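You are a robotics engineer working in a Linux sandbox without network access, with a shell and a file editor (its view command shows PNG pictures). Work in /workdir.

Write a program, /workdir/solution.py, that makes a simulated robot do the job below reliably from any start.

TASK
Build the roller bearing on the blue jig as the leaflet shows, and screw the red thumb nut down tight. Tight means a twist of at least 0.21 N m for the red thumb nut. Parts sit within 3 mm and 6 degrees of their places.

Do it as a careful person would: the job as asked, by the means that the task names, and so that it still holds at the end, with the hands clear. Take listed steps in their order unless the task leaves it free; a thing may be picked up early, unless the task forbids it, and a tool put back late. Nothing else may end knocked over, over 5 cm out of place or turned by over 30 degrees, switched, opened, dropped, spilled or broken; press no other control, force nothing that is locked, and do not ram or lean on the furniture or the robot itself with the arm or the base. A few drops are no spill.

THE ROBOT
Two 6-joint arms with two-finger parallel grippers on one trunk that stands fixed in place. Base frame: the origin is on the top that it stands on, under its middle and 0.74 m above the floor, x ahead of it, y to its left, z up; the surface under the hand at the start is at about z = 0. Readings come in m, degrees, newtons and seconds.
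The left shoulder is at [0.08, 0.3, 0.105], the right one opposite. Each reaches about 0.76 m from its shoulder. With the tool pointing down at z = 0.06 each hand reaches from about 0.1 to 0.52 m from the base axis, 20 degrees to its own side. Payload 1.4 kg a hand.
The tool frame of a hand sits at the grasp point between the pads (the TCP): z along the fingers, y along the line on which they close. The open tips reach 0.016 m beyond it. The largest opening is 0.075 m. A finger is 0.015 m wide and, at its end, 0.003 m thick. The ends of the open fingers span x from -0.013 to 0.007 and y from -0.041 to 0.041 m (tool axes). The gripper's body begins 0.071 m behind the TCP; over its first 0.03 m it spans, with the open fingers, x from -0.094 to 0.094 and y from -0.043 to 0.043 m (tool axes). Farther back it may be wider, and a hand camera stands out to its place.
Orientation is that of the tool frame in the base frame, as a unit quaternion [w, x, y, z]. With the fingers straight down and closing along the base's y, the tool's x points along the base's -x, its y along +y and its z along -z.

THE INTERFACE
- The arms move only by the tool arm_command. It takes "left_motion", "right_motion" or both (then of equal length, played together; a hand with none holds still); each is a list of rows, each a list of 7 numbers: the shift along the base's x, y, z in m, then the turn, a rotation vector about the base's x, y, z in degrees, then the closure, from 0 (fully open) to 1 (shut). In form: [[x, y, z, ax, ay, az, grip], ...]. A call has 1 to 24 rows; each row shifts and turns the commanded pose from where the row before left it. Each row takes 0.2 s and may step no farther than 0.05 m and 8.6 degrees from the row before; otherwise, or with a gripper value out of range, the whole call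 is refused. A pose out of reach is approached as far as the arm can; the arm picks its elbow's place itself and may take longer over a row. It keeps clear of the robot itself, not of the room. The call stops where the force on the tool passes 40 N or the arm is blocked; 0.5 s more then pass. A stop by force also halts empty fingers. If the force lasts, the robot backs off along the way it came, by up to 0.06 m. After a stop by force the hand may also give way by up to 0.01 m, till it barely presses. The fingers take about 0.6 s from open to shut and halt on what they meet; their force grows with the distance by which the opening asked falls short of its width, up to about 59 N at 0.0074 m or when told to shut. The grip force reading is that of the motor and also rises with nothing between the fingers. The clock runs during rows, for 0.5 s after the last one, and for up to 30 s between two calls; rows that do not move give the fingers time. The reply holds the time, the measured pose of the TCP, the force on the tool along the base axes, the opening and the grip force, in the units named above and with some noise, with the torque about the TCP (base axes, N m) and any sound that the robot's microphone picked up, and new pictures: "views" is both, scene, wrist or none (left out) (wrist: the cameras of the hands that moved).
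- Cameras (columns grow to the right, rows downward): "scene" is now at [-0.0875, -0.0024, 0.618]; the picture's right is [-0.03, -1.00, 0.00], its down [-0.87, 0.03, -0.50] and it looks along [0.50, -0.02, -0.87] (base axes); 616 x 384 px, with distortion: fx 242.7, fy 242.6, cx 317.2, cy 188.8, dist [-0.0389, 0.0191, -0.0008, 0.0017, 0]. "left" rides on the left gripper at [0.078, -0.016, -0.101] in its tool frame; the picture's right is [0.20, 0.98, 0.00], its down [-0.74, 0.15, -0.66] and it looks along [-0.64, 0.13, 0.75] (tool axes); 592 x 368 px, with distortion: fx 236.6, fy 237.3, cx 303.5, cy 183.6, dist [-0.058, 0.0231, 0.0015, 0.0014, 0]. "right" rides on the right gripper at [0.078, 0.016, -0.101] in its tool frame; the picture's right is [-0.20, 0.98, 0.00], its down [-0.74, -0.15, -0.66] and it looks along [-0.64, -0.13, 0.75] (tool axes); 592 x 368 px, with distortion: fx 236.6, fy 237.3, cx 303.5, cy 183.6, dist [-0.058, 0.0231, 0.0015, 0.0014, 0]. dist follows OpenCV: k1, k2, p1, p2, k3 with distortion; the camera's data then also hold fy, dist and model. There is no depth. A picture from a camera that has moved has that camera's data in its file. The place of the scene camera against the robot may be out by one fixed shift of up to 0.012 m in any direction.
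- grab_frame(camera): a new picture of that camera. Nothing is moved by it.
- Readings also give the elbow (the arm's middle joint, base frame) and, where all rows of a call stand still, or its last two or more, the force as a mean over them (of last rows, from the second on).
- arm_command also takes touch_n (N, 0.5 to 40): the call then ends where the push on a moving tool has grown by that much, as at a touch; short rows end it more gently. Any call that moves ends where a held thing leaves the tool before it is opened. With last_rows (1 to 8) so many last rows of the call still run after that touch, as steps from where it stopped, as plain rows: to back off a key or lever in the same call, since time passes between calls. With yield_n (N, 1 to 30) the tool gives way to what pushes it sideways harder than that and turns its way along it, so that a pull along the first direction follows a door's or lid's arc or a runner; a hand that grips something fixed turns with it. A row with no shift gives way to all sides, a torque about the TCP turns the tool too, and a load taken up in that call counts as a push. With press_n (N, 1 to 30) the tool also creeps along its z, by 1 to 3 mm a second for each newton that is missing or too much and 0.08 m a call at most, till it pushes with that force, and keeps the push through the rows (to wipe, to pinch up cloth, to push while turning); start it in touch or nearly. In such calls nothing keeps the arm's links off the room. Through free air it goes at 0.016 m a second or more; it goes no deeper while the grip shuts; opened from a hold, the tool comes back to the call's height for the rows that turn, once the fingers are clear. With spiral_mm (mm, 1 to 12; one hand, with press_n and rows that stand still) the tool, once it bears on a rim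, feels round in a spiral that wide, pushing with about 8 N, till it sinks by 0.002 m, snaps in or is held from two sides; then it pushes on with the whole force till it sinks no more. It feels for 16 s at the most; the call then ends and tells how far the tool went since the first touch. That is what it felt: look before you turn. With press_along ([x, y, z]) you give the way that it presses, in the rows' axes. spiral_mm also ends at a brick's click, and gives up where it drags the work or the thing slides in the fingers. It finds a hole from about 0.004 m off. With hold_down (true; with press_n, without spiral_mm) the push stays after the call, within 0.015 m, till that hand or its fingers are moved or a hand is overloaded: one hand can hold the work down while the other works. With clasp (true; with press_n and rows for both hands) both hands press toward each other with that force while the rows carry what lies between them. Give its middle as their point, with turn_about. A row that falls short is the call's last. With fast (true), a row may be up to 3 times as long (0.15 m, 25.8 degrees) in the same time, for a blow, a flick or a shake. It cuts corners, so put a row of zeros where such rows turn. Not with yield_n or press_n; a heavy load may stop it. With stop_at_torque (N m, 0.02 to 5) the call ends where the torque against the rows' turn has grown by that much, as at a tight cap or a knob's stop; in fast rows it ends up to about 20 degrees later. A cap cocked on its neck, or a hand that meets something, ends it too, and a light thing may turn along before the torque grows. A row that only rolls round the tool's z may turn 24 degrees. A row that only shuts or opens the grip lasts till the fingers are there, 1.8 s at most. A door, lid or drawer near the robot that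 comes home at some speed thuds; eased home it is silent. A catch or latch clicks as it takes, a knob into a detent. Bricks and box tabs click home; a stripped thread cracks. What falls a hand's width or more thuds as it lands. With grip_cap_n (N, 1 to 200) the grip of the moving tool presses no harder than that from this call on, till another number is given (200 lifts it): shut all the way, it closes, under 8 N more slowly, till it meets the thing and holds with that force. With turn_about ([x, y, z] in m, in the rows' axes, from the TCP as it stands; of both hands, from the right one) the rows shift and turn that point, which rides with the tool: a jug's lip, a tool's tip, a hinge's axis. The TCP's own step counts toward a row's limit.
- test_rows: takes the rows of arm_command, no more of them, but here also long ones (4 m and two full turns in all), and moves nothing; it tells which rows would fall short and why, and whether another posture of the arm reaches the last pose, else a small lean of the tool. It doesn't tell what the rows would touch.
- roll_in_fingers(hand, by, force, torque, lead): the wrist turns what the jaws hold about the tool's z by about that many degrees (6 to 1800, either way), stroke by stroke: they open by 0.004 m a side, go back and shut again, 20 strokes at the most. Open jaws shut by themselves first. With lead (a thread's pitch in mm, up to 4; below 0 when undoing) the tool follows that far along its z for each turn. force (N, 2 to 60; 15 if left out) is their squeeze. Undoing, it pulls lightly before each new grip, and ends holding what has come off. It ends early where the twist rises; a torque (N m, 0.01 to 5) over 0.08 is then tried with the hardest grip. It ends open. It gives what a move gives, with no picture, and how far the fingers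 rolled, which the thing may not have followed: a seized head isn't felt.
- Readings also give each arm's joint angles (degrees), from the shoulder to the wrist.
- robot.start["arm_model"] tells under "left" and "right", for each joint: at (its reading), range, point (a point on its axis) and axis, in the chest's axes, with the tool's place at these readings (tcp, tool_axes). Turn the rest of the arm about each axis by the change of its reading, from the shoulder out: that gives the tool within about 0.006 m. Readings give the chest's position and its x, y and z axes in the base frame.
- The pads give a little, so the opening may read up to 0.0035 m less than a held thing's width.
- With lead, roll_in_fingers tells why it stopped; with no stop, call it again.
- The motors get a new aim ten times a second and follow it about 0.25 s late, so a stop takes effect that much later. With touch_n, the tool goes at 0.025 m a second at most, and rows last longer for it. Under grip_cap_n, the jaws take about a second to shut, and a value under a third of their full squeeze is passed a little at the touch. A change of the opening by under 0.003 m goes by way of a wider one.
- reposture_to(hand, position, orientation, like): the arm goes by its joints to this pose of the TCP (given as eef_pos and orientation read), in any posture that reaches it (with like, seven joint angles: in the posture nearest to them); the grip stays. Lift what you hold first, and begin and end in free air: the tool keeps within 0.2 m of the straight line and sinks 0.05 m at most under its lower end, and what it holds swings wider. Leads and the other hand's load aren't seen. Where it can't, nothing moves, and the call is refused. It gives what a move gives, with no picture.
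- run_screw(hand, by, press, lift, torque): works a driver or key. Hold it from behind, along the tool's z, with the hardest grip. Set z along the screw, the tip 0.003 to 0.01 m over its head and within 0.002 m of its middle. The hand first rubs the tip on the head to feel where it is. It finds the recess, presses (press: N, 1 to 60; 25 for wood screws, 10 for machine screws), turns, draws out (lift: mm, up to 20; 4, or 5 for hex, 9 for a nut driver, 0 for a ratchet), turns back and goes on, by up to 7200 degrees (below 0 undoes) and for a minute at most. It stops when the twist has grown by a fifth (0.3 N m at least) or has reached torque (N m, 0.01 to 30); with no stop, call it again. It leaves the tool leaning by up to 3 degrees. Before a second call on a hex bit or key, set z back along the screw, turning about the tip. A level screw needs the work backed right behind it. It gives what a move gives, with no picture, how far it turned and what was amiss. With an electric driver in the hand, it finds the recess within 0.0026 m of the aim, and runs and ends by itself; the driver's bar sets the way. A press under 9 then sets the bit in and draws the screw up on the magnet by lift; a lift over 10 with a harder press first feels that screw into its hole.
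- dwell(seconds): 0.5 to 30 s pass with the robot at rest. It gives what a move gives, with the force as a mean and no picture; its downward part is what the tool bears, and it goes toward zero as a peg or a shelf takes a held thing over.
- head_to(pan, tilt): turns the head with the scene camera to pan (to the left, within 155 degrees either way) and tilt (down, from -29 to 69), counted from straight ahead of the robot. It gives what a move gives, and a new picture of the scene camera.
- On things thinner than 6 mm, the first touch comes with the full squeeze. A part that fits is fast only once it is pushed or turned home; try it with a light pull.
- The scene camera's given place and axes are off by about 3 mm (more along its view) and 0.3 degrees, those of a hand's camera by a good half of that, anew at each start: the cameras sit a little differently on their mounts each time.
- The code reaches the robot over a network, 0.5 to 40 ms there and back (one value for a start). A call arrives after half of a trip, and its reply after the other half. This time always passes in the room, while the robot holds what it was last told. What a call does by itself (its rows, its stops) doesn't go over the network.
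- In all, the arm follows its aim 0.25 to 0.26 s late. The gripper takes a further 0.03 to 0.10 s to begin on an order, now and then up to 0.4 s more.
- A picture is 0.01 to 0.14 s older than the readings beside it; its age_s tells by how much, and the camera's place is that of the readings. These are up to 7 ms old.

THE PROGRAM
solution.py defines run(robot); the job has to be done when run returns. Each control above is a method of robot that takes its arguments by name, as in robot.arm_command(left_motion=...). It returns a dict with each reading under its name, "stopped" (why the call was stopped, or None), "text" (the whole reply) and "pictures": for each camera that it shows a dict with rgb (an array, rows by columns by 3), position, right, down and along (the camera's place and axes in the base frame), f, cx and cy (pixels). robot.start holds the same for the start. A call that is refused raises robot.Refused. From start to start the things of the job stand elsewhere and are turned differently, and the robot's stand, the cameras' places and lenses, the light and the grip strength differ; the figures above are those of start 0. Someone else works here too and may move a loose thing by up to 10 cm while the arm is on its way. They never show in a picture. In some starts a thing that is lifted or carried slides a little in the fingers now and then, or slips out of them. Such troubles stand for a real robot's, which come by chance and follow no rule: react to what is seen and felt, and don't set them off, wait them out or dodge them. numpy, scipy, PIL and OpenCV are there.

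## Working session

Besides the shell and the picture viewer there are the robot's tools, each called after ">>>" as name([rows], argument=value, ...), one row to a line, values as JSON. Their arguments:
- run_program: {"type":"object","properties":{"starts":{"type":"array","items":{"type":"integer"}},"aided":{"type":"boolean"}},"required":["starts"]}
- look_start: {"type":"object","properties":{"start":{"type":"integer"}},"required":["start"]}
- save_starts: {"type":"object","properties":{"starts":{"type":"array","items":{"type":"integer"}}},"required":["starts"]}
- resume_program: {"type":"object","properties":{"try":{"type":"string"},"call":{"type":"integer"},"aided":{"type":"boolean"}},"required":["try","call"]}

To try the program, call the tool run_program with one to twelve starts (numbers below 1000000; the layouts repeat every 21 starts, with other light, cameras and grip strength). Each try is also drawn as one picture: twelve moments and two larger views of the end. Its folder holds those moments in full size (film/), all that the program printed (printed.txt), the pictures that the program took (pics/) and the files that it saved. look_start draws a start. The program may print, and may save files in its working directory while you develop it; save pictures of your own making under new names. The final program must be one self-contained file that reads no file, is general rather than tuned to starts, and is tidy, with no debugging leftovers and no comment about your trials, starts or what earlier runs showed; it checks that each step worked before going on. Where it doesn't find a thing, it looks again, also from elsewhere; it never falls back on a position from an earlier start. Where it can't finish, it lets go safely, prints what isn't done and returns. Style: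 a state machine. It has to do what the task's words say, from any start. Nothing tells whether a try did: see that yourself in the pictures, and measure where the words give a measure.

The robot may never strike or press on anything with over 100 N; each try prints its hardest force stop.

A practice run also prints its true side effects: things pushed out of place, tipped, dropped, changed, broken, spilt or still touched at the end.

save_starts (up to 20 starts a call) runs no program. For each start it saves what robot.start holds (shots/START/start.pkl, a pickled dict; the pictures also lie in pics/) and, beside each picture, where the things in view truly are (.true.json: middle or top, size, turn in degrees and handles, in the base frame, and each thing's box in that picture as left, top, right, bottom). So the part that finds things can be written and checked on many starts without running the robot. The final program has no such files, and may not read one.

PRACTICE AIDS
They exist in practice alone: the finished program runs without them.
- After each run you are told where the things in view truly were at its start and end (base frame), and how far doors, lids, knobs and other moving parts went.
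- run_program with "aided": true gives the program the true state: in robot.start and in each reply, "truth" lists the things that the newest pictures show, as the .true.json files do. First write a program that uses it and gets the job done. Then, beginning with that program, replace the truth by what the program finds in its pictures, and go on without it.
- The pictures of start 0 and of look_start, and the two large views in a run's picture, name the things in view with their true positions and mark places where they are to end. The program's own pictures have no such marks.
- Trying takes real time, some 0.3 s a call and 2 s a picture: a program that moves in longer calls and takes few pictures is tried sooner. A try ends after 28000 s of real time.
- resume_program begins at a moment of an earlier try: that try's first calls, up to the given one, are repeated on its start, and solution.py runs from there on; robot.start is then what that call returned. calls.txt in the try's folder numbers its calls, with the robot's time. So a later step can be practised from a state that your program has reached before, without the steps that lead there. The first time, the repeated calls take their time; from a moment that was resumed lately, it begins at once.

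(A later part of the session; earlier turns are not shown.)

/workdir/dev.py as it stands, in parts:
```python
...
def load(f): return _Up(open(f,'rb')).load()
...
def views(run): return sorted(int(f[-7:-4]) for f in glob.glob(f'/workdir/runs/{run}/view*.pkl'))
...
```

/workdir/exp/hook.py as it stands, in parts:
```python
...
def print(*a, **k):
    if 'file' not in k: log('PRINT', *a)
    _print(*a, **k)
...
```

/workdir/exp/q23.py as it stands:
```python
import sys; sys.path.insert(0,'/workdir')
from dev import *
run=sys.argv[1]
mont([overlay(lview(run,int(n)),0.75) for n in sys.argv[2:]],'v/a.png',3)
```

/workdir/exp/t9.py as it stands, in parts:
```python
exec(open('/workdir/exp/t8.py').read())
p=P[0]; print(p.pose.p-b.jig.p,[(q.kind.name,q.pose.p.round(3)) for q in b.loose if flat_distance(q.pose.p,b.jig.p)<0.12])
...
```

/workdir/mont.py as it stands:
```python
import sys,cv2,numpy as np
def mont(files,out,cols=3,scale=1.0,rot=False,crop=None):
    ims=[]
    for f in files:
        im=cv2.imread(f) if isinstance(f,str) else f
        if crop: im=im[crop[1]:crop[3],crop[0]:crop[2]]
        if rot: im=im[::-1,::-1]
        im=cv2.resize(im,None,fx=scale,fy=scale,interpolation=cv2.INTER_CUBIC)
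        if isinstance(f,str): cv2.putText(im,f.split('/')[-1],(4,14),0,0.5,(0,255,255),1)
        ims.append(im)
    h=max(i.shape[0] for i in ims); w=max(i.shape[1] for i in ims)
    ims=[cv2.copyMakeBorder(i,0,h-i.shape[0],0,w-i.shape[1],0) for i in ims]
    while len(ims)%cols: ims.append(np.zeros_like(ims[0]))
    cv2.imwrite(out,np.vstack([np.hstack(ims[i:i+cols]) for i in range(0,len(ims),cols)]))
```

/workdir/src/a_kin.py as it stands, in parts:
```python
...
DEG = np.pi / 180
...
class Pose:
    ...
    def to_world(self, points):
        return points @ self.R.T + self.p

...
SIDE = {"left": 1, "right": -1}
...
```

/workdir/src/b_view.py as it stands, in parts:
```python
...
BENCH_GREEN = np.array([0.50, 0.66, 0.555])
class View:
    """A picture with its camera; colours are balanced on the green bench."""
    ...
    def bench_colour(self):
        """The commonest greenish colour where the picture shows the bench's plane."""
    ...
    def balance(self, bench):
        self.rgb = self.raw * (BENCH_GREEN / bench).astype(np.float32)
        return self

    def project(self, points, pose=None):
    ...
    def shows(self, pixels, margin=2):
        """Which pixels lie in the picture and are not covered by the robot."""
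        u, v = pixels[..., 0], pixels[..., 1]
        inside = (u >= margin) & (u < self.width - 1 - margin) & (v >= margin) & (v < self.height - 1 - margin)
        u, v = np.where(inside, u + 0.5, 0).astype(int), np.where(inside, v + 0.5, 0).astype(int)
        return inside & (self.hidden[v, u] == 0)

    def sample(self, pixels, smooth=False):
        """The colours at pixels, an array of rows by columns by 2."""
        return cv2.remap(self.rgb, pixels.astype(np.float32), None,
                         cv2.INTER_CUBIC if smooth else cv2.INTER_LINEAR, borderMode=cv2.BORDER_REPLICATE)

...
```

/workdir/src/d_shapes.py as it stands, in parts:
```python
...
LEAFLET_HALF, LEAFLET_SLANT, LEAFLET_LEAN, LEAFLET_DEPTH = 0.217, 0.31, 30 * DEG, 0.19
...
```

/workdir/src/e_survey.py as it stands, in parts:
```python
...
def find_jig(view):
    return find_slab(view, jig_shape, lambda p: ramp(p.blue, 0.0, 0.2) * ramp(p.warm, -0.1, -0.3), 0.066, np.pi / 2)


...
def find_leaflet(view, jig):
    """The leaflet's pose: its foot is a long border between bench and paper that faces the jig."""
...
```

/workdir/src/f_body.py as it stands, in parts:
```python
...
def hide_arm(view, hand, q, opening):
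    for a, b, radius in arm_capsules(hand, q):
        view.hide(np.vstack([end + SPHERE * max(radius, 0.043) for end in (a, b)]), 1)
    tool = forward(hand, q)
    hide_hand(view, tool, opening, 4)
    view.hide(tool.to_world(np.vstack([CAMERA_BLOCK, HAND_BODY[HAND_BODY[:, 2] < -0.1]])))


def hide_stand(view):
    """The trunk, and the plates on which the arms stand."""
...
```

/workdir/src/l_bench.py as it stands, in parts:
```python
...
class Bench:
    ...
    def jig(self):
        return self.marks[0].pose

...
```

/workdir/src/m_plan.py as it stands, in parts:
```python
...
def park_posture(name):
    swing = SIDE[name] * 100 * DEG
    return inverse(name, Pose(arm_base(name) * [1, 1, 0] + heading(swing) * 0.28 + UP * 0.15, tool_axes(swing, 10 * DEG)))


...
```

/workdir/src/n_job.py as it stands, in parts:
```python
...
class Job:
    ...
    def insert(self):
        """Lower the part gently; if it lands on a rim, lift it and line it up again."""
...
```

View /workdir/v/a.png

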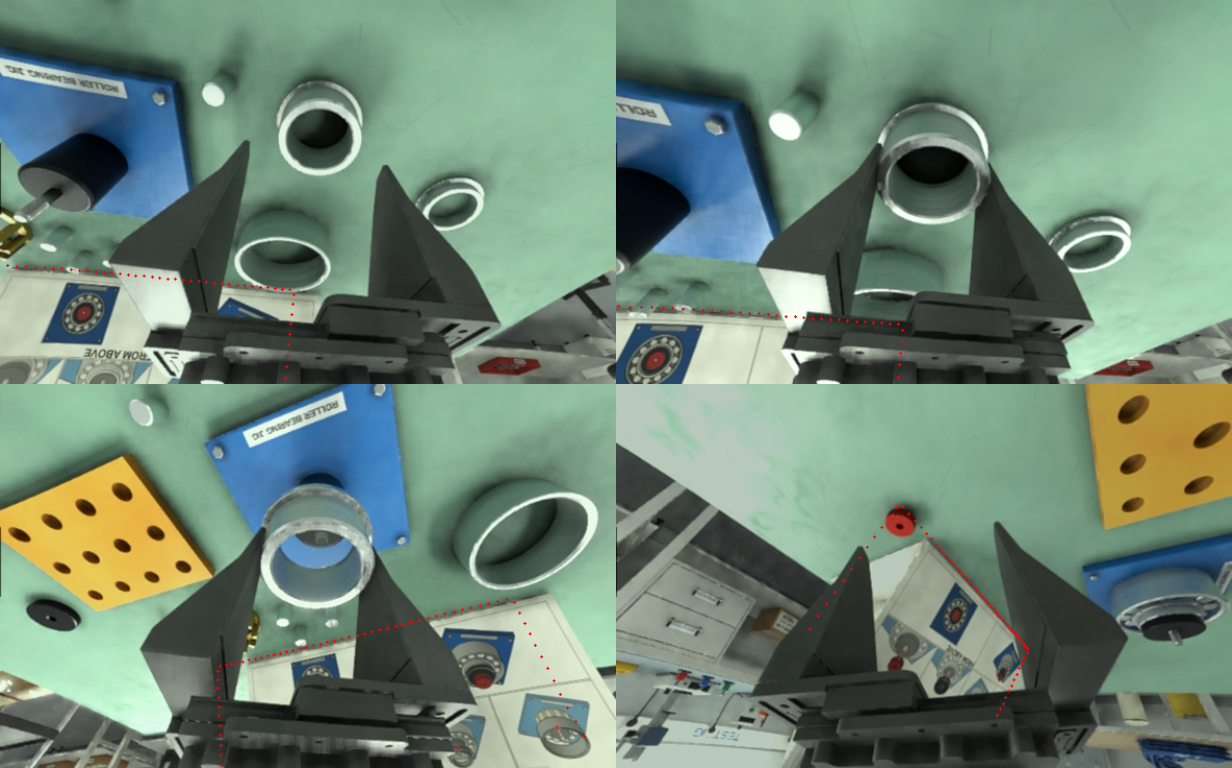

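```bash
cd /workdir && ls runs/045_start164/pics | head -8; cat runs/045_start164/pics/$(ls runs/045_start164/pics | grep json | head -1); head -12 runs/045_start164/calls.txt | cut -c1-200; ls runs | wc -l; ls runs | cut -c1-3 | sort | uniq -c | tr '\n' ' '; cat src/b_view.py src/c_fit.py
```

```text
000_left.json
000_left.png
000_right.json
000_right.png
000_scene.json
000_scene.png
006_scene.json
006_scene.png
{"position": [0.3217, 0.2783, 0.2132], "right": [-0.2096, 0.9778, -0.011], "down": [0.7437, 0.1667, 0.6473], "along": [0.6347, 0.1275, -0.7622], "f": 236.6, "cx": 303.5, "cy": 183.6, "fy": 237.3, "dist": [-0.058, 0.0231, 0.0015, 0.0014, 0], "model": "radial", "age_s": 0.049}1 3.4 s reposture_to
2 6.7 s arm_command
3 7.5 s reposture_to
4 11.1 s arm_command
5 12.2 s head_to
6 13.7 s head_to
7 15.8 s head_to
8 18.3 s reposture_to
9 23.2 s arm_command
10 25.6 s arm_command
11 29.6 s arm_command
12 32.1 s arm_command
135
      1 002       1 004       1 005       1 006       6 007       1 008       1 009       1 010       2 011       1 012       2 013       1 014       1 015       1 016       1 017       1 018       1 019       1 020       1 021       1 022       1 023       1 024       1 025       1 026       2 027       1 028       1 029       2 030       1 031       2 032       1 033       4 034       6 035       2 036      12 037       2 038      12 039      12 040      12 041       4 042       4 043      12 044      12 045 

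# --------------------------------------------------------------------------
# Pictures
# --------------------------------------------------------------------------

BENCH_GREEN = np.array([0.50, 0.66, 0.555])


class View:
    """A picture with its camera; colours are balanced on the green bench."""

    def __init__(self, picture, pose=None):
        self.focal = np.array([picture["f"], picture.get("fy", picture["f"])])
        self.middle = np.array([picture["cx"], picture["cy"]])
        self.dist = np.array(picture.get("dist", np.zeros(5)), float)
        axes = np.array([picture["right"], picture["down"], picture["along"]]).T
        self.told = Pose(picture["position"], Rotation.from_matrix(axes).as_matrix())
        self.pose = pose or self.told
        self.raw = np.asarray(picture["rgb"], np.float32) / 255
        self.height, self.width = self.raw.shape[:2]
        self.hidden = np.zeros((self.height, self.width), np.uint8)
        self.rgb = self.raw

    def bench_colour(self):
        """The commonest greenish colour where the picture shows the bench's plane."""
        v, u = np.mgrid[2:self.height:4, 2:self.width:4].reshape(2, -1)
        rays = self.rays(np.c_[u, v])
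        colours = self.raw[v, u][(rays[:, 2] < -0.5 * np.linalg.norm(rays, axis=1))] + 0.01
        ratio = np.log(colours[:, 1:2] / colours[:, ::2])
        green = (ratio.sum(1) > 0.2) & (ratio.min(1) > -0.02) & (ratio.max(1) < 0.7)
        green &= (colours[:, 1] > 0.2) & (colours[:, 1] < 0.97)
        return np.median(colours[green], axis=0) if green.sum() > 200 else None

    def balance(self, bench):
        self.rgb = self.raw * (BENCH_GREEN / bench).astype(np.float32)
        return self

    def project(self, points, pose=None):
        c = (pose or self.pose).to_local(points)
        depth = np.maximum(c[..., 2], 1e-3)
        x, y = c[..., 0] / depth, c[..., 1] / depth
        k1, k2, p1, p2, k3 = self.dist
        r = np.minimum(x * x + y * y, 4.0)
        g = 1 + r * (k1 + r * (k2 + r * k3))
        return np.stack([x * g + 2 * p1 * x * y + p2 * (r + 2 * x * x),
                         y * g + 2 * p2 * x * y + p1 * (r + 2 * y * y)], -1) * self.focal + self.middle

    def rays(self, pixels):
        seen = (np.asarray(pixels, float) - self.middle) / self.focal
        true = cv2.undistortPoints(seen.reshape(-1, 1, 2), np.eye(3), self.dist).reshape(-1, 2)
        return np.c_[true, np.ones(len(true))] @ self.pose.R.T

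    def on_plane(self, pixels, z):
        rays = self.rays(pixels)
        return self.pose.p + rays * ((z - self.pose.p[2]) / np.minimum(rays[:, 2], -1e-6))[:, None]

    def shows(self, pixels, margin=2):
        """Which pixels lie in the picture and are not covered by the robot."""
        u, v = pixels[..., 0], pixels[..., 1]
        inside = (u >= margin) & (u < self.width - 1 - margin) & (v >= margin) & (v < self.height - 1 - margin)
        u, v = np.where(inside, u + 0.5, 0).astype(int), np.where(inside, v + 0.5, 0).astype(int)
        return inside & (self.hidden[v, u] == 0)

    def sample(self, pixels, smooth=False):
        """The colours at pixels, an array of rows by columns by 2."""
        return cv2.remap(self.rgb, pixels.astype(np.float32), None,
                         cv2.INTER_CUBIC if smooth else cv2.INTER_LINEAR, borderMode=cv2.BORDER_REPLICATE)

    def hide(self, corners, margin=2):
        """Mark the convex body with these corners as covering the picture."""
        corners = corners[self.pose.to_local(corners)[:, 2] > 0.01]
        if len(corners) >= 3:
            hull = cv2.convexHull(np.clip(self.project(corners), -3000, 3000).round().astype(np.int32))
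            cv2.fillConvexPoly(self.hidden, hull, 1)
            cv2.polylines(self.hidden, [hull], True, 1, 2 * margin + 1)


# --------------------------------------------------------------------------
# Fitting outlines to pictures
# --------------------------------------------------------------------------


class Outline:
    """Edge points of a body, the way along the edge and out of it at each, and a
    cue: the colour weights by which the inside should exceed the outside, or
    zeros if any change of colour will do."""

    def __init__(self, points, along, out, cue):
        self.points = np.asarray(points, float).reshape(-1, 3)
        self.along, self.out, self.cue = (np.broadcast_to(a, self.points.shape) for a in (along, out, cue))

    def fields(self):
        return self.points, self.along, self.out, self.cue

    def __add__(self, other):
        return joined([self, other])

    def __getitem__(self, keep):
        return Outline(*(a[keep] for a in self.fields()))

    def __len__(self):
        return len(self.points)

    def cued(self, cue):
        return Outline(self.points, self.along, self.out, cue)

    def moved(self, pose):
        return Outline(pose.to_world(self.points), self.along @ pose.R.T, self.out @ pose.R.T, self.cue)


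def joined(outlines):
    return Outline(*(np.vstack(parts) for parts in zip(*(outline.fields() for outline in outlines))))


def circle_edge(radius, z, cue, count, bore=False, start=0.0, span=2 * np.pi):
    a = start + (np.arange(count) + 0.5) * span / count
    out = np.c_[np.cos(a), np.sin(a), 0 * a]
    return Outline(out * radius + UP * z, np.cross(UP, out), -out if bore else out, cue)


def line_edge(a, b, out, cue, count):
    a, b = np.array(a, float), np.array(b, float)
    return Outline(a + np.outer((np.arange(count) + 0.5) / count, b - a), unit(b - a), np.array(out, float), cue)


def behind(points, eye, tube, margin=0.0):
    """Which points a tube (bore, radius, foot, top) about the z axis hides from the eye."""
    bore, radius, foot, top = tube
    d = eye - points
    dz = np.where(np.abs(d[:, 2]) < 1e-9, 1e-9, d[:, 2])
    ends = np.sort(np.c_[foot - margin - points[:, 2], top + margin - points[:, 2]] / dz[:, None], axis=1).clip(0, 1)
    nearest = -(points[:, :2] * d[:, :2]).sum(1) / ((d[:, :2] ** 2).sum(1) + 1e-12)
    steps = np.c_[ends, np.clip(nearest, ends[:, 0], ends[:, 1])]
    r = np.linalg.norm(points[:, None, :2] + steps[..., None] * d[:, None, :2], axis=2)
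    return (ends[:, 1] > ends[:, 0]) & (r[:, 2] < radius + margin) & (r.max(1) > bore - margin)


def in_picture(view, edges):
    """Pixels and outward normals of edges that are given in the base frame."""
    pixels = view.project(edges.points)
    along = unit(view.project(edges.points + 1e-4 * edges.along) - pixels)
    normal = np.c_[along[:, 1], -along[:, 0]]
    out = view.project(edges.points + 1e-4 * edges.out) - pixels
    return pixels, normal * np.where((normal * out).sum(1) < 0, -1, 1)[:, None]


def contrast(step, cue):
    return np.where(cue.any(-1), (step * cue).sum(-1), 0.6 * np.linalg.norm(step, axis=-1))


def edge_steps(view, pixels, normal, cue, reach):
    """Where along each normal the cued colour step lies, and how strong it is."""
    pitch = 0.25
    along = np.arange(-reach - 1, reach + 1.01, pitch)
    colour = view.sample(pixels[:, None] + normal[:, None] * along[None, :, None], True)
    step, along = contrast(colour[:, :-6] - colour[:, 6:], cue[:, None]), along[3:-3]
    peak = (step[:, 1:-1] >= step[:, :-2]) & (step[:, 1:-1] > step[:, 2:])
    k = (np.where(peak, step[:, 1:-1], 0) * (1 - 0.4 * (along[1:-1] / reach) ** 2)).argmax(1) + 1
    rows = np.arange(len(k))
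    a, b, c = step[rows, k - 1], step[rows, k], step[rows, k + 1]
    shift = np.clip((a - c) / np.minimum(2 * (a - 2 * b + c), -1e-9), -1, 1)
    return along[k] + pitch * shift, np.where(peak[rows, k - 1], b, 0)


FAINT_STEP, CLEAR_STEP = 0.025, 0.10


def match_scores(view, edges, shifts, gap=1.2):
    """How well edges in the base frame match the picture after each of the shifts."""
    normal = in_picture(view, edges)[1] * gap
    pixels = view.project(edges.points[None] + shifts[:, None])
    step = contrast(view.sample(pixels - normal) - view.sample(pixels + normal), edges.cue)
    seen = view.shows(pixels)
    return (np.tanh(step / CLEAR_STEP) * seen).sum(1) / np.maximum(seen.sum(1), 0.5 * len(edges))


def grid_shifts(radius, pitch, a=(1.0, 0, 0), b=(0, 1.0, 0)):
    steps = np.arange(-np.ceil(radius / pitch), np.ceil(radius / pitch) + 1) * pitch
    i, j = (g.ravel() for g in np.meshgrid(steps, steps))
    keep = np.hypot(i, j) <= radius + 0.5 * pitch
    return np.outer(i[keep], a) + np.outer(j[keep], b)


@dataclass(eq=False)
class Fit:
    """A body's pose as pictures show it; support is the share of its visible
    edges that were found, information the weight of the twist about pivot."""

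    pose: Pose
    support: float = 0.0
    count: int = 0
    information: np.ndarray = None


def outline_in(view, shape, body, covers):
    """The edges of a body, in the base frame, that none of the covers, each (pose, tube), hides from a view."""
    edges = shape(body.to_local(view.pose.p)).moved(body)
    for frame, tube in covers:
        edges = edges[~behind(frame.to_local(edges.points), frame.to_local(view.pose.p), tube, 1.5 * MM)]
    return edges


def measure_edges(view, edges, reach):
    """The edge points that a view shows, how many pixels off and how strong each is, and how a shift moves it; or None."""
    edges = edges[view.shows(view.project(edges.points))]
    if len(edges) < 6:
        return None
    pixels, normal = in_picture(view, edges)
    pull = np.stack([((view.project(edges.points + 1e-5 * e) - pixels) * normal).sum(1) / 1e-5 for e in np.eye(3)], 1)
    return (edges.points, *edge_steps(view, pixels, normal, edges.cue, reach), pull)


def fit_outline(view, shape, pose, spread, search=0.0, pivot=None, covers=(), reaches=(3, 2, 1.5, 1.5), slack=0.0, others=()):
    """Fit shape (eye -> Outline, in the body's frame) to a view and maybe others, starting at pose.

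    spread holds the doubt about that pose (shift, then turn about pivot, in the
    base frame, or a matrix whose columns are the doubtful twists); search is
    how far to look sideways first; slack is how far an edge may seem to lie
    from its place, as a chamfer does.
    """
    pivot = Pose(pose.p if pivot is None else pivot)
    spread = np.diag(spread) if np.ndim(spread) == 1 else spread
    edges, shift = outline_in(view, shape, pose, covers), np.zeros(3)
    if search and len(edges) >= 6:
        pixel = np.linalg.norm(edges.points.mean(0) - view.pose.p) / view.focal[0]
        shifts = grid_shifts(search, max(pixel, search / 25))
        scores = match_scores(view, edges[::1 + len(edges) // 150], shifts)
        shift = shifts[np.argmax(scores - 0.1 * (shifts ** 2).sum(1) / search ** 2)]
    x = np.linalg.lstsq(spread, np.r_[shift, 0, 0, 0], rcond=1e-6)[0]
    for reach in reaches:
        body = pivot.nudged(spread @ x) @ pivot.inv() @ pose
        measured = list(filter(None, (measure_edges(each, outline_in(each, shape, body, covers), reach) for each in (view, *others))))
        if not measured:
            return Fit(pose)
        points, offset, strength, pull = map(np.concatenate, zip(*measured))
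        trust = np.clip((strength - FAINT_STEP) / (CLEAR_STEP - FAINT_STEP), 0, 1)
        slope = np.c_[pull, np.cross(points - pivot.p - (spread @ x)[:3], pull)]
        jacobian, step = slope @ spread, np.zeros(len(x))
        noise = 0.25 * np.sqrt(max(1.0, len(points) / 30))
        for width in (reach, reach / 2, 0.5, 0.4):
            weight = trust / (1 + ((offset - jacobian @ step) / width) ** 2) / noise ** 2
            step = np.linalg.solve(jacobian.T @ (weight[:, None] * jacobian) + np.eye(len(x)),
                                   jacobian.T @ (weight * offset) - x)
        x = x + step
    found = (strength > FAINT_STEP) & (np.abs(offset - jacobian @ step) < np.maximum(0.8, slack * np.linalg.norm(pull, axis=1)))
    return Fit(pivot.nudged(spread @ x) @ pivot.inv() @ pose, float(found.mean()), int(found.sum()),
               slope.T @ (weight[:, None] * slope))
```

```bash
cd /workdir && cat > exp/t11.py <<'E'
import sys,os; sys.path.insert(0,'/workdir')
from dev import *
from PIL import Image
def scene_views(run):
    out=[]
    for f in sorted(glob.glob(f'runs/{run}/pics/*_scene.png'))[1:4]:
        d=json.load(open(f[:-4]+'.json')); d['rgb']=np.array(Image.open(f).convert('RGB'))
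        v=View(d); c=v.bench_colour(); v.balance(BENCH_GREEN if c is None else c); hide_stand(v)
        for h in SIDE: hide_arm(v,h,PARK[h],0.075)
        out.append(v)
    return out
PARK={h:park_posture(h) for h in SIDE}
RUNS=[r for r in sorted(os.listdir('runs')) if r[:3] in('037','039','040','041','044','045')]
if __name__=='__main__':
    rows=[]
    for run in RUNS:
        vs=scene_views(run)
        if not vs: continue
        v=vs[0]; jig=find_jig(v); L=find_leaflet(v,jig)
        rows.append((int(run.split('start')[1])%21,run,None if L is None else ((L.p-jig.p)[:2]*1000).round(),None if L is None else round(L.yaw/DEG,1)))
    for k in range(21):
        print(k,' | '.join(f"{r[1][:3]}/{r[1][9:]} {r[2]} {r[3]}" for r in rows if r[0]==k))
E
time python3 exp/t11.py
```

```text
0 045/168 [210.  19.] 1.4
1 045/169 [205.   2.] -2.6
2 045/170 [216.  27.] -3.1
3 044/150 [212. -64.] 2.9
4 044/151 [ 145. -163.] -42.9 | 045/172 [ 146. -162.] -43.1
5 044/152 [212.  -5.] -2.2
6 044/153 [213. -58.] -2.5
7 044/154 [225.  42.] 0.2
8 044/155 [  51. -214.] -87.1 | 045/176 [  49. -215.] -87.5
9 044/156 [220.  43.] -0.5
10 044/157 [186.  -3.] 3.4
11 044/158 [173.  93.] -0.0
12 044/159 [217.   8.] 0.4
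13 044/160 [211.  39.] 2.1 | 045/181 [213.  39.] 1.9
14 044/161 [ 129. -167.] -45.5
15 045/162 [205.  26.] -1.0
16 045/163 [207. 109.] 2.4
17 045/164 [214. -28.] 2.2
18 045/165 [208.  41.] 3.6
19 045/166 [207.  11.] 1.5
20 045/167 [214. -58.] 3.1
real	0m42.185s
user	0m40.897s
sys	0m0.177s
```

```bash
cd /workdir && cat > exp/t12.py <<'E'
import sys,os; sys.path.insert(0,'/workdir/exp')
from t11 import *
ims=[]
for run in RUNS:
    vs=scene_views(run)
    if not vs: continue
    v=vs[0]; jig=find_jig(v); L=find_leaflet(v,jig)
    # rectified on the leaflet's plane
    s,t=np.meshgrid(np.arange(0.33,-0.33,-0.002),np.arange(0.30,-0.06,-0.002))
    P=L.to_world(np.stack([t*np.sin(LEAFLET_LEAN),s,t*np.cos(LEAFLET_LEAN)],-1))
    px=v.project(P); im=(v.sample(px)*v.shows(px)[...,None]*255).clip(0,255).astype(np.uint8)[...,::-1].copy()
    for y in (LEAFLET_HALF,-LEAFLET_HALF):
        x=int((0.33-y)/0.002); im[::4,x]=(0,0,255)
    im[150,::4]=(0,0,255)
    cv2.putText(im,run,(4,176),0,0.45,(0,255,255),1); ims.append(im)
mont(ims,'v/a.png',4)
E
time python3 exp/t12.py
```

```text
real	0m41.261s
user	0m40.490s
sys	0m0.099s
```

View /workdir/v/a.png

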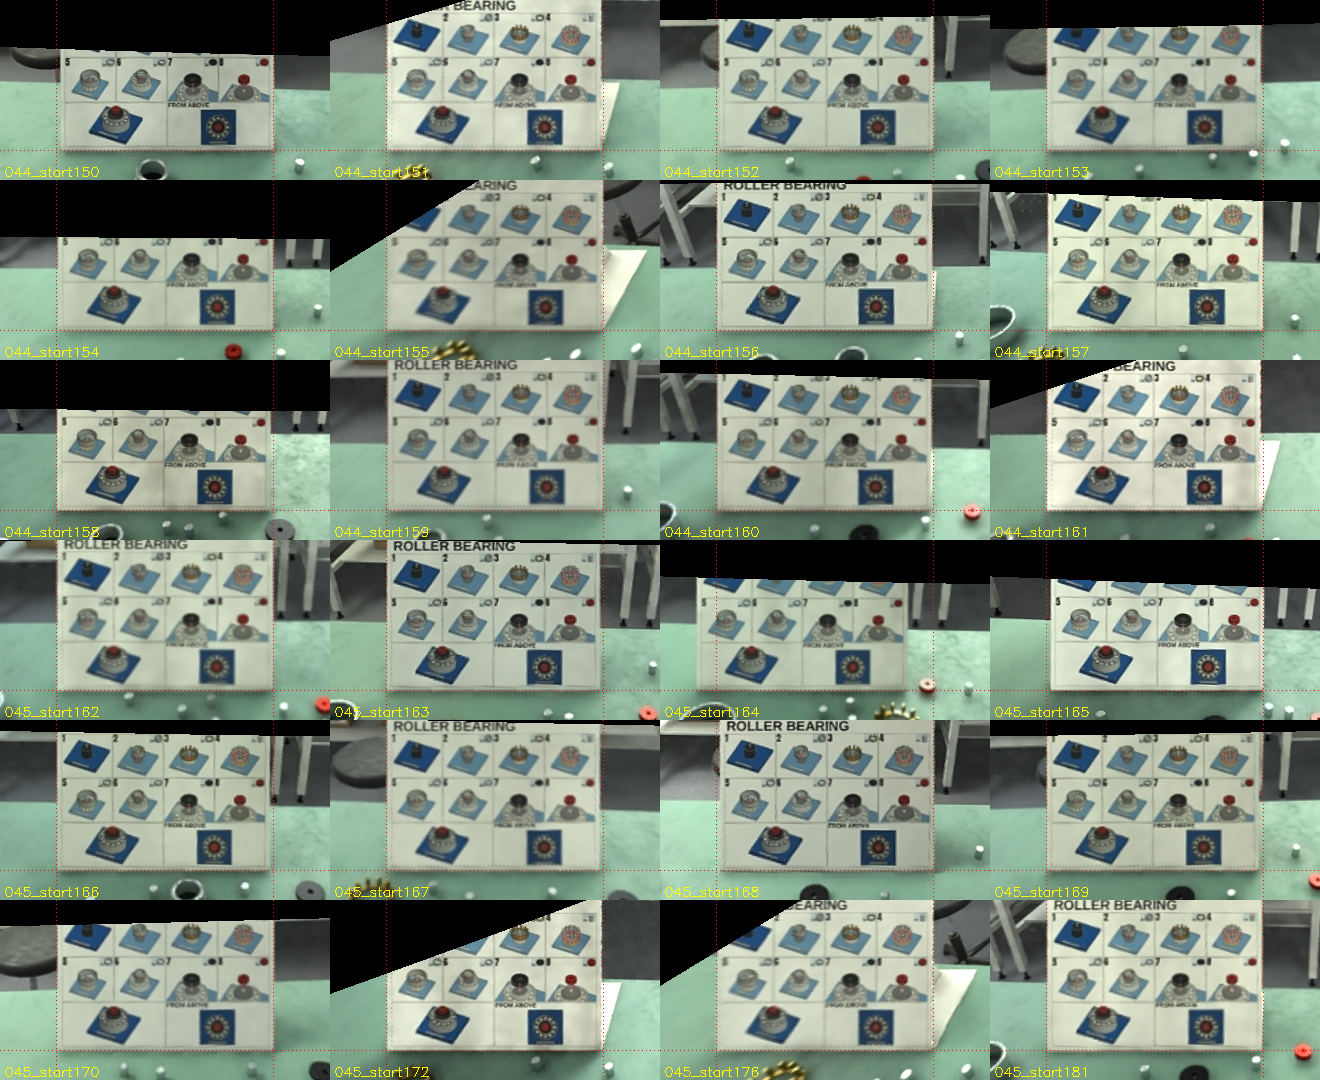

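```bash
cd /workdir && sed -n 1,78p src/d_shapes.py
```

```text
# --------------------------------------------------------------------------
# What the things look like.  Each frame has its origin in the middle of the
# thing's foot; a tube is (bore, radius, foot, top).
# --------------------------------------------------------------------------

STEEL = np.array([1.0, -0.9, 0.5])
DARK = np.array([-0.3, -0.4, -0.3])
BLACK = np.array([0.5, -1.4, 0.5])
BLUE = np.array([-0.1, -0.9, 1.0])
BRASS = np.array([0.8, 0.1, -0.9])
ORANGE = np.array([0.9, -0.3, -0.6])
RED = np.array([0.6, -0.6, 0.0])
BRIGHT = np.array([0.5, -0.2, 0.6])
ANY = np.zeros(3)
PAPER = np.array([0.8, -0.5, 0.3])

PLATE_HALF, PLATE_TOP = 70 * MM, 12 * MM
POST = (0.0, 21.9 * MM, PLATE_TOP, 56.5 * MM)
STUD = (0.0, 4 * MM, POST[3], 81 * MM)
TRAY_HALF, TRAY_PITCH, TRAY_HOLE = np.array([64.4, 85.6]) * MM, 42 * MM, 7.7 * MM
LEAFLET_HALF, LEAFLET_SLANT, LEAFLET_LEAN, LEAFLET_DEPTH = 0.217, 0.31, 30 * DEG, 0.19
POCKETS = 12
POCKET_STEP = 2 * np.pi / POCKETS
PITCH_RADIUS, POCKET_RADIUS = 36.75 * MM, 8.4 * MM
CAGE_BASE = (33.2 * MM, 41.5 * MM, 0.0, 5 * MM)
CAGE_TOP = 26 * MM
NUT_PROFILE = np.array([4.1, 11, 4.5, 14.9, 16]) * MM


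def unhidden(edges, eye, tubes):
    for tube in tubes:
        edges = edges[~behind(edges.points, eye, tube, -0.5 * MM)]
    return edges


def near_half(radius, z, cue, count, eye, far=False, bore=False, span=0.85):
    """The arc of a circle that is turned toward the eye, or the rest of it."""
    half = np.arccos(min(radius / max(np.hypot(eye[0], eye[1]), 1e-6), 1.0))
    half = (np.pi - half if far else half) * span
    return circle_edge(radius, z, cue, count, bore, np.arctan2(eye[1], eye[0]) + far * np.pi - half, 2 * half)


def flanks(radius, foot, top, cue, count, eye):
    """The two lines along which a cylinder's side turns away from the eye."""
    half = np.arccos(min(radius / max(np.hypot(eye[0], eye[1]), 1e-6), 1.0))
    a, b = (heading(np.arctan2(eye[1], eye[0]) + s * half) for s in (-1, 1))
    return (line_edge(a * radius + UP * foot, a * radius + UP * top, a, cue, count)
            + line_edge(b * radius + UP * foot, b * radius + UP * top, b, cue, count))


def slab_shape(half, cue, eye):
    edges = []
    for k in range(4):
        out, side = heading(k * np.pi / 2), heading((k + 1) * np.pi / 2) * (half[1 - k % 2] - 5 * MM)
        near = eye @ out > half[k % 2]
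        middle = out * (half[k % 2] - 0.4 * MM) + UP * 0.9 * MM if near else out * half[k % 2] + UP * (PLATE_TOP - 0.5 * MM)
        edges.append(line_edge(middle - side, middle + side, out, cue, 30))
    return joined(edges)


def plate_shape(eye):
    return unhidden(slab_shape([PLATE_HALF] * 2, BLUE, eye), eye, [(0.0, POST[1] + 3 * MM, 0.0, POST[3] + 3 * MM)])


def jig_shape(eye):
    post = (near_half(POST[1] - 0.4 * MM, POST[3] - 1.6 * MM, DARK, 24, eye, far=True)
            + flanks(POST[1], POST[2] + 8 * MM, POST[3] - 3 * MM, DARK, 8, eye))
    return plate_shape(eye) + post[~behind(post.points, eye, STUD, 1.5 * MM)]


def tray_shape(eye):
    hole = circle_edge(TRAY_HOLE, PLATE_TOP, np.array([0.7, 0.3, 0.0]), 12, bore=True)
    holes = [hole.moved(Pose(np.array([i, j, 0]) * TRAY_PITCH)) for i in (-1, 0, 1) for j in (-1.5, -0.5, 0.5, 1.5)]
    return joined(holes + [slab_shape(TRAY_HALF, ORANGE, eye)])
```

```bash
cd /workdir && awk -F'[][]' '$2+0>=333 && $2+0<=373' runs/045_start168/trace.txt | grep -v "fit sight\|look bias\|swung\| 3 p\|miss\|built" | cut -c1-230
```

```text
[333  796.8]     arm_command left 14 p [193.7 124.4  99.6] w 74.6 F [-0.1, 0.7, -0.2] T 0.0 4.7s
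[333  796.8] == choose 13
[333  796.8]    move None cpu 0.2
[333  796.8] == search 13
[334  801.0]     arm_command left 14 p [221.6  -2.1  95.3] w 74.6 F [0.1, 1.0, -0.2] T -0.01 4.9s
[334  801.0] == choose 13
[334  801.0]    move None cpu 0.3
[334  801.0] == search 13
[335  804.9]     arm_command left 11 p [168.9   9.6  97.8] w 74.6 F [-0.9, 0.8, -1.1] T 0.0 5.0s
[335  804.9] == choose 13
[335  804.9]    move ('left', 'fallen roller', array([301.32,  19.72,  12.  ]), 'pitch 0', 'cost 3.94', 'q', array([-46.26,  32.76, -18.45,  77.24,  -0.9 , -18.5 ]), 'direct', False) cpu 0.5
[335  804.9] == approach 13
[336  808.8]     arm_command left 9 p [300.8  25.3  81.7] w 35.5 F [-1.4, 1.8, -0.7] T 0.02 4.1s
[336  808.8] == grasp 13
[337  812.5]     arm_command left 12 p [295.9  27.1  55.9] w 35.5 F [1.1, -1.4, 13.5] T 0.0 4.8s
[337  812.5] PRINT Setback: the fingers did not get down beside the fallen roller
[337  812.5] == recover 13
[338  815.0]     arm_command left 9 p [294.4  27.2 109.4] w 41.5 F [0.5, 0.4, -0.6] T -0.02 4.7s
[338  815.0] == choose 13
[338  815.0]    move ('right', 'fallen roller', array([300.95,  20.65,  12.  ]), 'pitch -0', 'cost 4.24', 'q', array([ 45.12,  33.89, -19.23,  77.09,   4.99,  70.96]), 'direct', False) cpu 0.6
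[338  815.0] == approach 13
[339  821.5]     arm_command left 21 p [  8.2 577.6 149.9] w 74.3 F [-1.5, 1.7, 1.7] T 0.04 5.5s
[340  822.3]     reposture_to right 0 p [  10.3 -577.4  149.7] w 74.9 F [0.4, -1.9, 1.4] T -0.03 0.7s
[341  827.7]     arm_command right 24 p [295.   24.4  81.8] w 35.5 F [-3.9, -1.8, -1.1] T 0.08 4.7s
[342  829.0] == grasp 13
[343  832.8]     arm_command right 12 p [301.1  19.5  33.7] w 35.5 F [0.1, -0.5, 0.3] T 0.04 3.3s
[347  837.2]     arm_command right 1 p [299.3  20.6  32.5] w 24.0 F [1.2, 1.3, 0.8] T 0.0 2.3s
[347  837.2]       fit measure_held fallen_roller_shape sup 0.71 n 12 d [ 0.2  -0.11  0.07] [-0.03  0.02 -0.39]
[347  837.2]       held True [-0.57  0.07 19.09] [  5.7   -0.21 -57.01] vs plan [ 0.33 -0.    0.39]
[347  837.2] == set_down 13
[348  842.7]     arm_command right 23 p [134.4  19.4  75. ] w 24.0 F [0.0, 0.0, -1.1] T 0.0 7.1s
[349  845.7]     arm_command right 9 p [133.6  18.9  22. ] w 24.0 F [0.1, 0.3, 2.4] T -0.04 3.7s
[350  847.9]     arm_command right 7 p [132.5  16.8  77.3] w 35.9 F [0.8, -1.6, -1.0] T -0.05 1.7s
[350  847.9] == choose 13
[350  847.9]    move ('right', 'fallen roller', array([133.74,  14.6 ,   0.  ]), 'pitch 0', 'cost 3.00', 'q', array([76.68, 22.23, -0.73, 68.33,  0.34,  0.14]), 'direct', False) cpu 0.6
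[350  847.9] == approach 13
[351  849.4]     reposture_to right 0 p [132.7  16.4  77.4] w 35.9 F [0.2, -0.1, -0.5] T 0.01 1.3s
[352  850.7]     arm_command right 4 p [134.8  18.3  77.6] w 35.9 F [-0.6, 0.8, 0.7] T 0.01 2.2s
[352  850.7] == grasp 13
[353  854.6]     arm_command right 11 p [136.9  17.8  21.1] w 35.9 F [-0.9, 0.6, 0.3] T 0.0 3.2s
[355  856.7]     arm_command right 1 p [135.3  17.9  21.2] w 24.0 F [-0.2, -0.6, -0.4] T 0.02 2.2s
[355  856.7]       fit measure_held fallen_roller_shape sup 0.82 n 14 d [0.37 1.35 0.1 ] [-0.    0.   -0.37]
[355  856.7]       held True [-1.56 -0.11 18.53] [  0.27   0.36 -57.29] vs plan [-1.48  0.    0.03]
[355  856.7] == set_down 13
[356  859.1]     arm_command right 8 p [134.   19.4  72.6] w 24.0 F [0.5, -0.3, -1.0] T -0.05 3.9s
[357  862.2]     arm_command right 9 p [133.   16.3  20.8] w 24.0 F [1.1, 1.1, 1.7] T -0.06 3.5s
[358  864.4]     arm_command right 7 p [134.   16.3  76.6] w 35.8 F [0.0, -1.3, -1.1] T 0.01 1.6s
[358  864.4] == choose 13
[358  864.4]    move ('right', 'fallen roller', array([135.11,  15.25,   0.  ]), 'pitch 0', 'cost 3.00', 'q', array([76.5 , 22.42, -1.09, 68.43,  0.32,  0.17]), 'direct', False) cpu 0.4
[358  864.4] == approach 13
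[359  865.7]     reposture_to right 0 p [134.2  16.8  76.5] w 35.8 F [0.0, -0.4, 0.1] T -0.01 0.8s
[360  867.0]     arm_command right 4 p [136.9  19.   75. ] w 35.8 F [-0.7, -1.4, 0.2] T 0.03 2.0s
[360  867.0] == grasp 13
[361  870.6]     arm_command right 12 p [135.6  16.1  22.3] w 35.8 F [0.5, 0.8, -0.5] T 0.0 2.6s
[364  873.9]     arm_command right 1 p [135.3  15.5  21.7] w 23.8 F [-0.1, -0.6, -0.1] T 0.0 1.8s
[364  873.9]       fit measure_held fallen_roller_shape sup 0.88 n 14 d [0.38 1.33 0.07] [ 0.   -0.   -0.11]
[364  873.9]       held True [-1.11  0.03 19.03] [  0.09  -0.18 -57.3 ] vs plan [-1.08 -0.03  0.53]
[364  873.9] == set_down 13
[365  876.3]     arm_command right 8 p [135.8  18.   75.7] w 23.8 F [0.5, 0.1, -0.8] T 0.04 3.2s
[366  879.5]     arm_command right 9 p [133.1  16.4  21.5] w 23.8 F [-0.1, -0.2, 3.5] T 0.0 2.8s
[367  881.6]     arm_command right 7 p [133.3  15.9  75.9] w 36.1 F [0.4, -0.8, -0.5] T 0.01 1.5s
[367  881.6] == choose 13
[367  881.6]    move ('right', 'fallen roller', array([134.85,  14.57,   0.  ]), 'pitch 0', 'cost 3.00', 'q', array([76.53, 22.27, -0.9 , 68.39,  0.31,  0.14]), 'direct', False) cpu 0.4
[367  881.6] == approach 13
[368  883.0]     reposture_to right 0 p [133.8  16.2  75.7] w 36.1 F [0.6, 0.6, 0.1] T -0.01 0.8s
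[369  884.3]     arm_command right 4 p [134.2  15.7  74.5] w 36.1 F [-1.3, -1.6, -0.7] T 0.04 1.9s
[369  884.3] == grasp 13
[370  887.9]     arm_command right 11 p [136.7  16.1  21.4] w 36.1 F [-0.9, 0.4, 0.7] T -0.04 2.1s
[372  890.0]     arm_command right 1 p [135.   16.3  21.6] w 24.0 F [-0.2, -0.1, 0.2] T -0.02 1.8s
[372  890.0]       fit measure_held fallen_roller_shape sup 1.00 n 17 d [0.35 1.36 0.06] [ 0.   -0.01  0.85]
[372  890.0]       held True [-0.62 -0.12 18.8 ] [  0.     0.43 -57.29] vs plan [-0.62  0.02  0.3 ]
[372  890.0] == set_down 13
[373  892.4]     arm_command right 8 p [134.9  17.6  76.9] w 24.0 F [-0.1, -0.8, -0.6] T 0.04 3.0s
```

```bash
cd /workdir && awk -F'[][]' '$2+0>=144 && $2+0<=166' runs/045_start168/trace.txt | grep -v "fit sight\|look bias\|swung\|miss\|built" | cut -c1-200; python3 exp/q23.py 045_start168 $(python3 -c "
from dev import *
print(*[n for n in views('045_start168') if 150<=n<=163][:6])") 334 335 336
```

```text
[144  319.8]     arm_command right 12 p [ 227.7 -275.7  102.3] w 75.4 F [-0.6, 0.5, -1.3] T 0.03 3.0s
[145  323.6]     arm_command right 16 p [136.3  73.3  96.1] w 75.4 F [-1.0, -0.1, 0.1] T 0.02 3.3s
[146  326.6]     arm_command right 12 p [184.   80.4 136.9] w 75.4 F [0.0, 1.0, 0.3] T -0.02 3.0s
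[147  329.0]     arm_command right 9 p [ 176.4 -107.9  136.3] w 75.4 F [-0.8, -0.4, 0.6] T 0.0 2.6s
[148  335.2]     arm_command right 14 p [ 386.1 -159.6   84.7] w 32.3 F [-2.4, -0.7, -0.2] T -0.02 4.3s
[148  335.2] == grasp 9
[149  338.0]     arm_command right 9 p [ 387.1 -158.1   29.6] w 32.3 F [0.5, 0.5, 0.1] T -0.01 1.8s
[150  339.2]     arm_command right 3 p [ 387.3 -159.    29.8] w 32.3 F [0.1, 0.3, -0.3] T -0.02 0.7s
[151  340.3]     arm_command right 3 p [ 387.2 -159.    29.9] w 32.3 F [0.6, 0.5, 0.7] T 0.0 0.7s
[152  341.5]     arm_command right 3 p [ 387.3 -158.3   29.9] w 32.3 F [0.7, 0.8, -0.7] T 0.0 0.7s
[153  342.6]     arm_command right 3 p [ 387.4 -158.6   30. ] w 32.3 F [1.0, -0.5, 0.8] T -0.02 1.3s
[154  343.8]     arm_command right 3 p [ 387.5 -159.    30.2] w 32.3 F [1.2, 0.1, -1.5] T 0.01 0.7s
[155  344.9]     arm_command right 3 p [ 387.6 -159.    30.3] w 32.3 F [-0.5, -0.8, -0.7] T 0.01 0.7s
[156  346.0]     arm_command right 3 p [ 387.3 -159.1   31.2] w 32.3 F [-0.7, -0.3, 0.1] T 0.01 0.7s
[157  347.0]     arm_command right 1 p [ 387.4 -159.3   31.1] w 13.2 F [-1.2, -0.6, 0.6] T 0.0 1.5s
[157  347.0]       fit measure_held held_roller_shape sup 0.82 n 23 d [ 0.18 -0.18  0.06] [-0.    0.02 -0.  ]
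[157  347.0]       held True [-0.81 -0.22 32.36] [ -0.15  -0.05 -57.3 ] vs plan [-0.9  -0.25  0.36]
[157  347.0] == carry 9
[158  352.1]     arm_command right 22 p [287.2  41.1  76.9] w 13.2 F [1.7, 1.7, -0.3] T 0.01 4.9s
[158  352.1] == line_up 9
[158  352.1]       fit measure_held held_roller_shape sup 0.72 n 21 d [-0.43  0.32 -0.29] [-0.03 -0.14 -0.  ]
[158  352.1]       held True [-0.28 -0.16 32.65] [ -0.02  -0.1  -57.3 ] vs plan [-0.29 -0.21  0.65]
[159  353.3]     arm_command right 3 p [288.2  40.   76. ] w 13.2 F [0.1, -0.6, -0.4] T 0.03 1.0s
[159  353.3] == insert 9
[160  355.5]     arm_command right 8 p [287.5  39.3  69.3] w 13.2 F [0.7, 0.2, 1.8] T 0.02 2.1s
[160  355.5] == release 9
[161  357.9]     arm_command right 9 p [286.8  38.8 110.1] w 19.4 F [-0.4, -1.3, -0.6] T -0.03 3.0s
[161  357.9] == inspect 9
[161  357.9]       fit <genexpr> roller_shape sup 0.40 n 8 d [-0.36  0.08 -0.02] [-0.  0. -0.]
[161  357.9] == press 9
[162  361.6]     arm_command right 11 p [288.5  38.1 107.4] w 0.2 F [-1.6, -1.1, -1.4] T -0.04 3.3s
[163  365.0]     arm_command right 14 p [282.3  31.4  75. ] w 0.2 F [1.3, -1.0, 11.0] T 0.0 3.9s
[164  366.7]     arm_command right 5 p [282.8  30.4 110.8] w 0.2 F [-0.1, -2.1, -1.1] T 0.01 1.5s
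[165  368.1]     arm_command right 4 p [291.   36.9 106.3] w 0.2 F [-1.1, -2.0, -1.9] T 0.02 2.2s
[166  371.8]     arm_command right 15 p [280.1  21.9  49.6] w 0.2 F [0.0, -3.4, 4.0] T 0.01 3.8s
```

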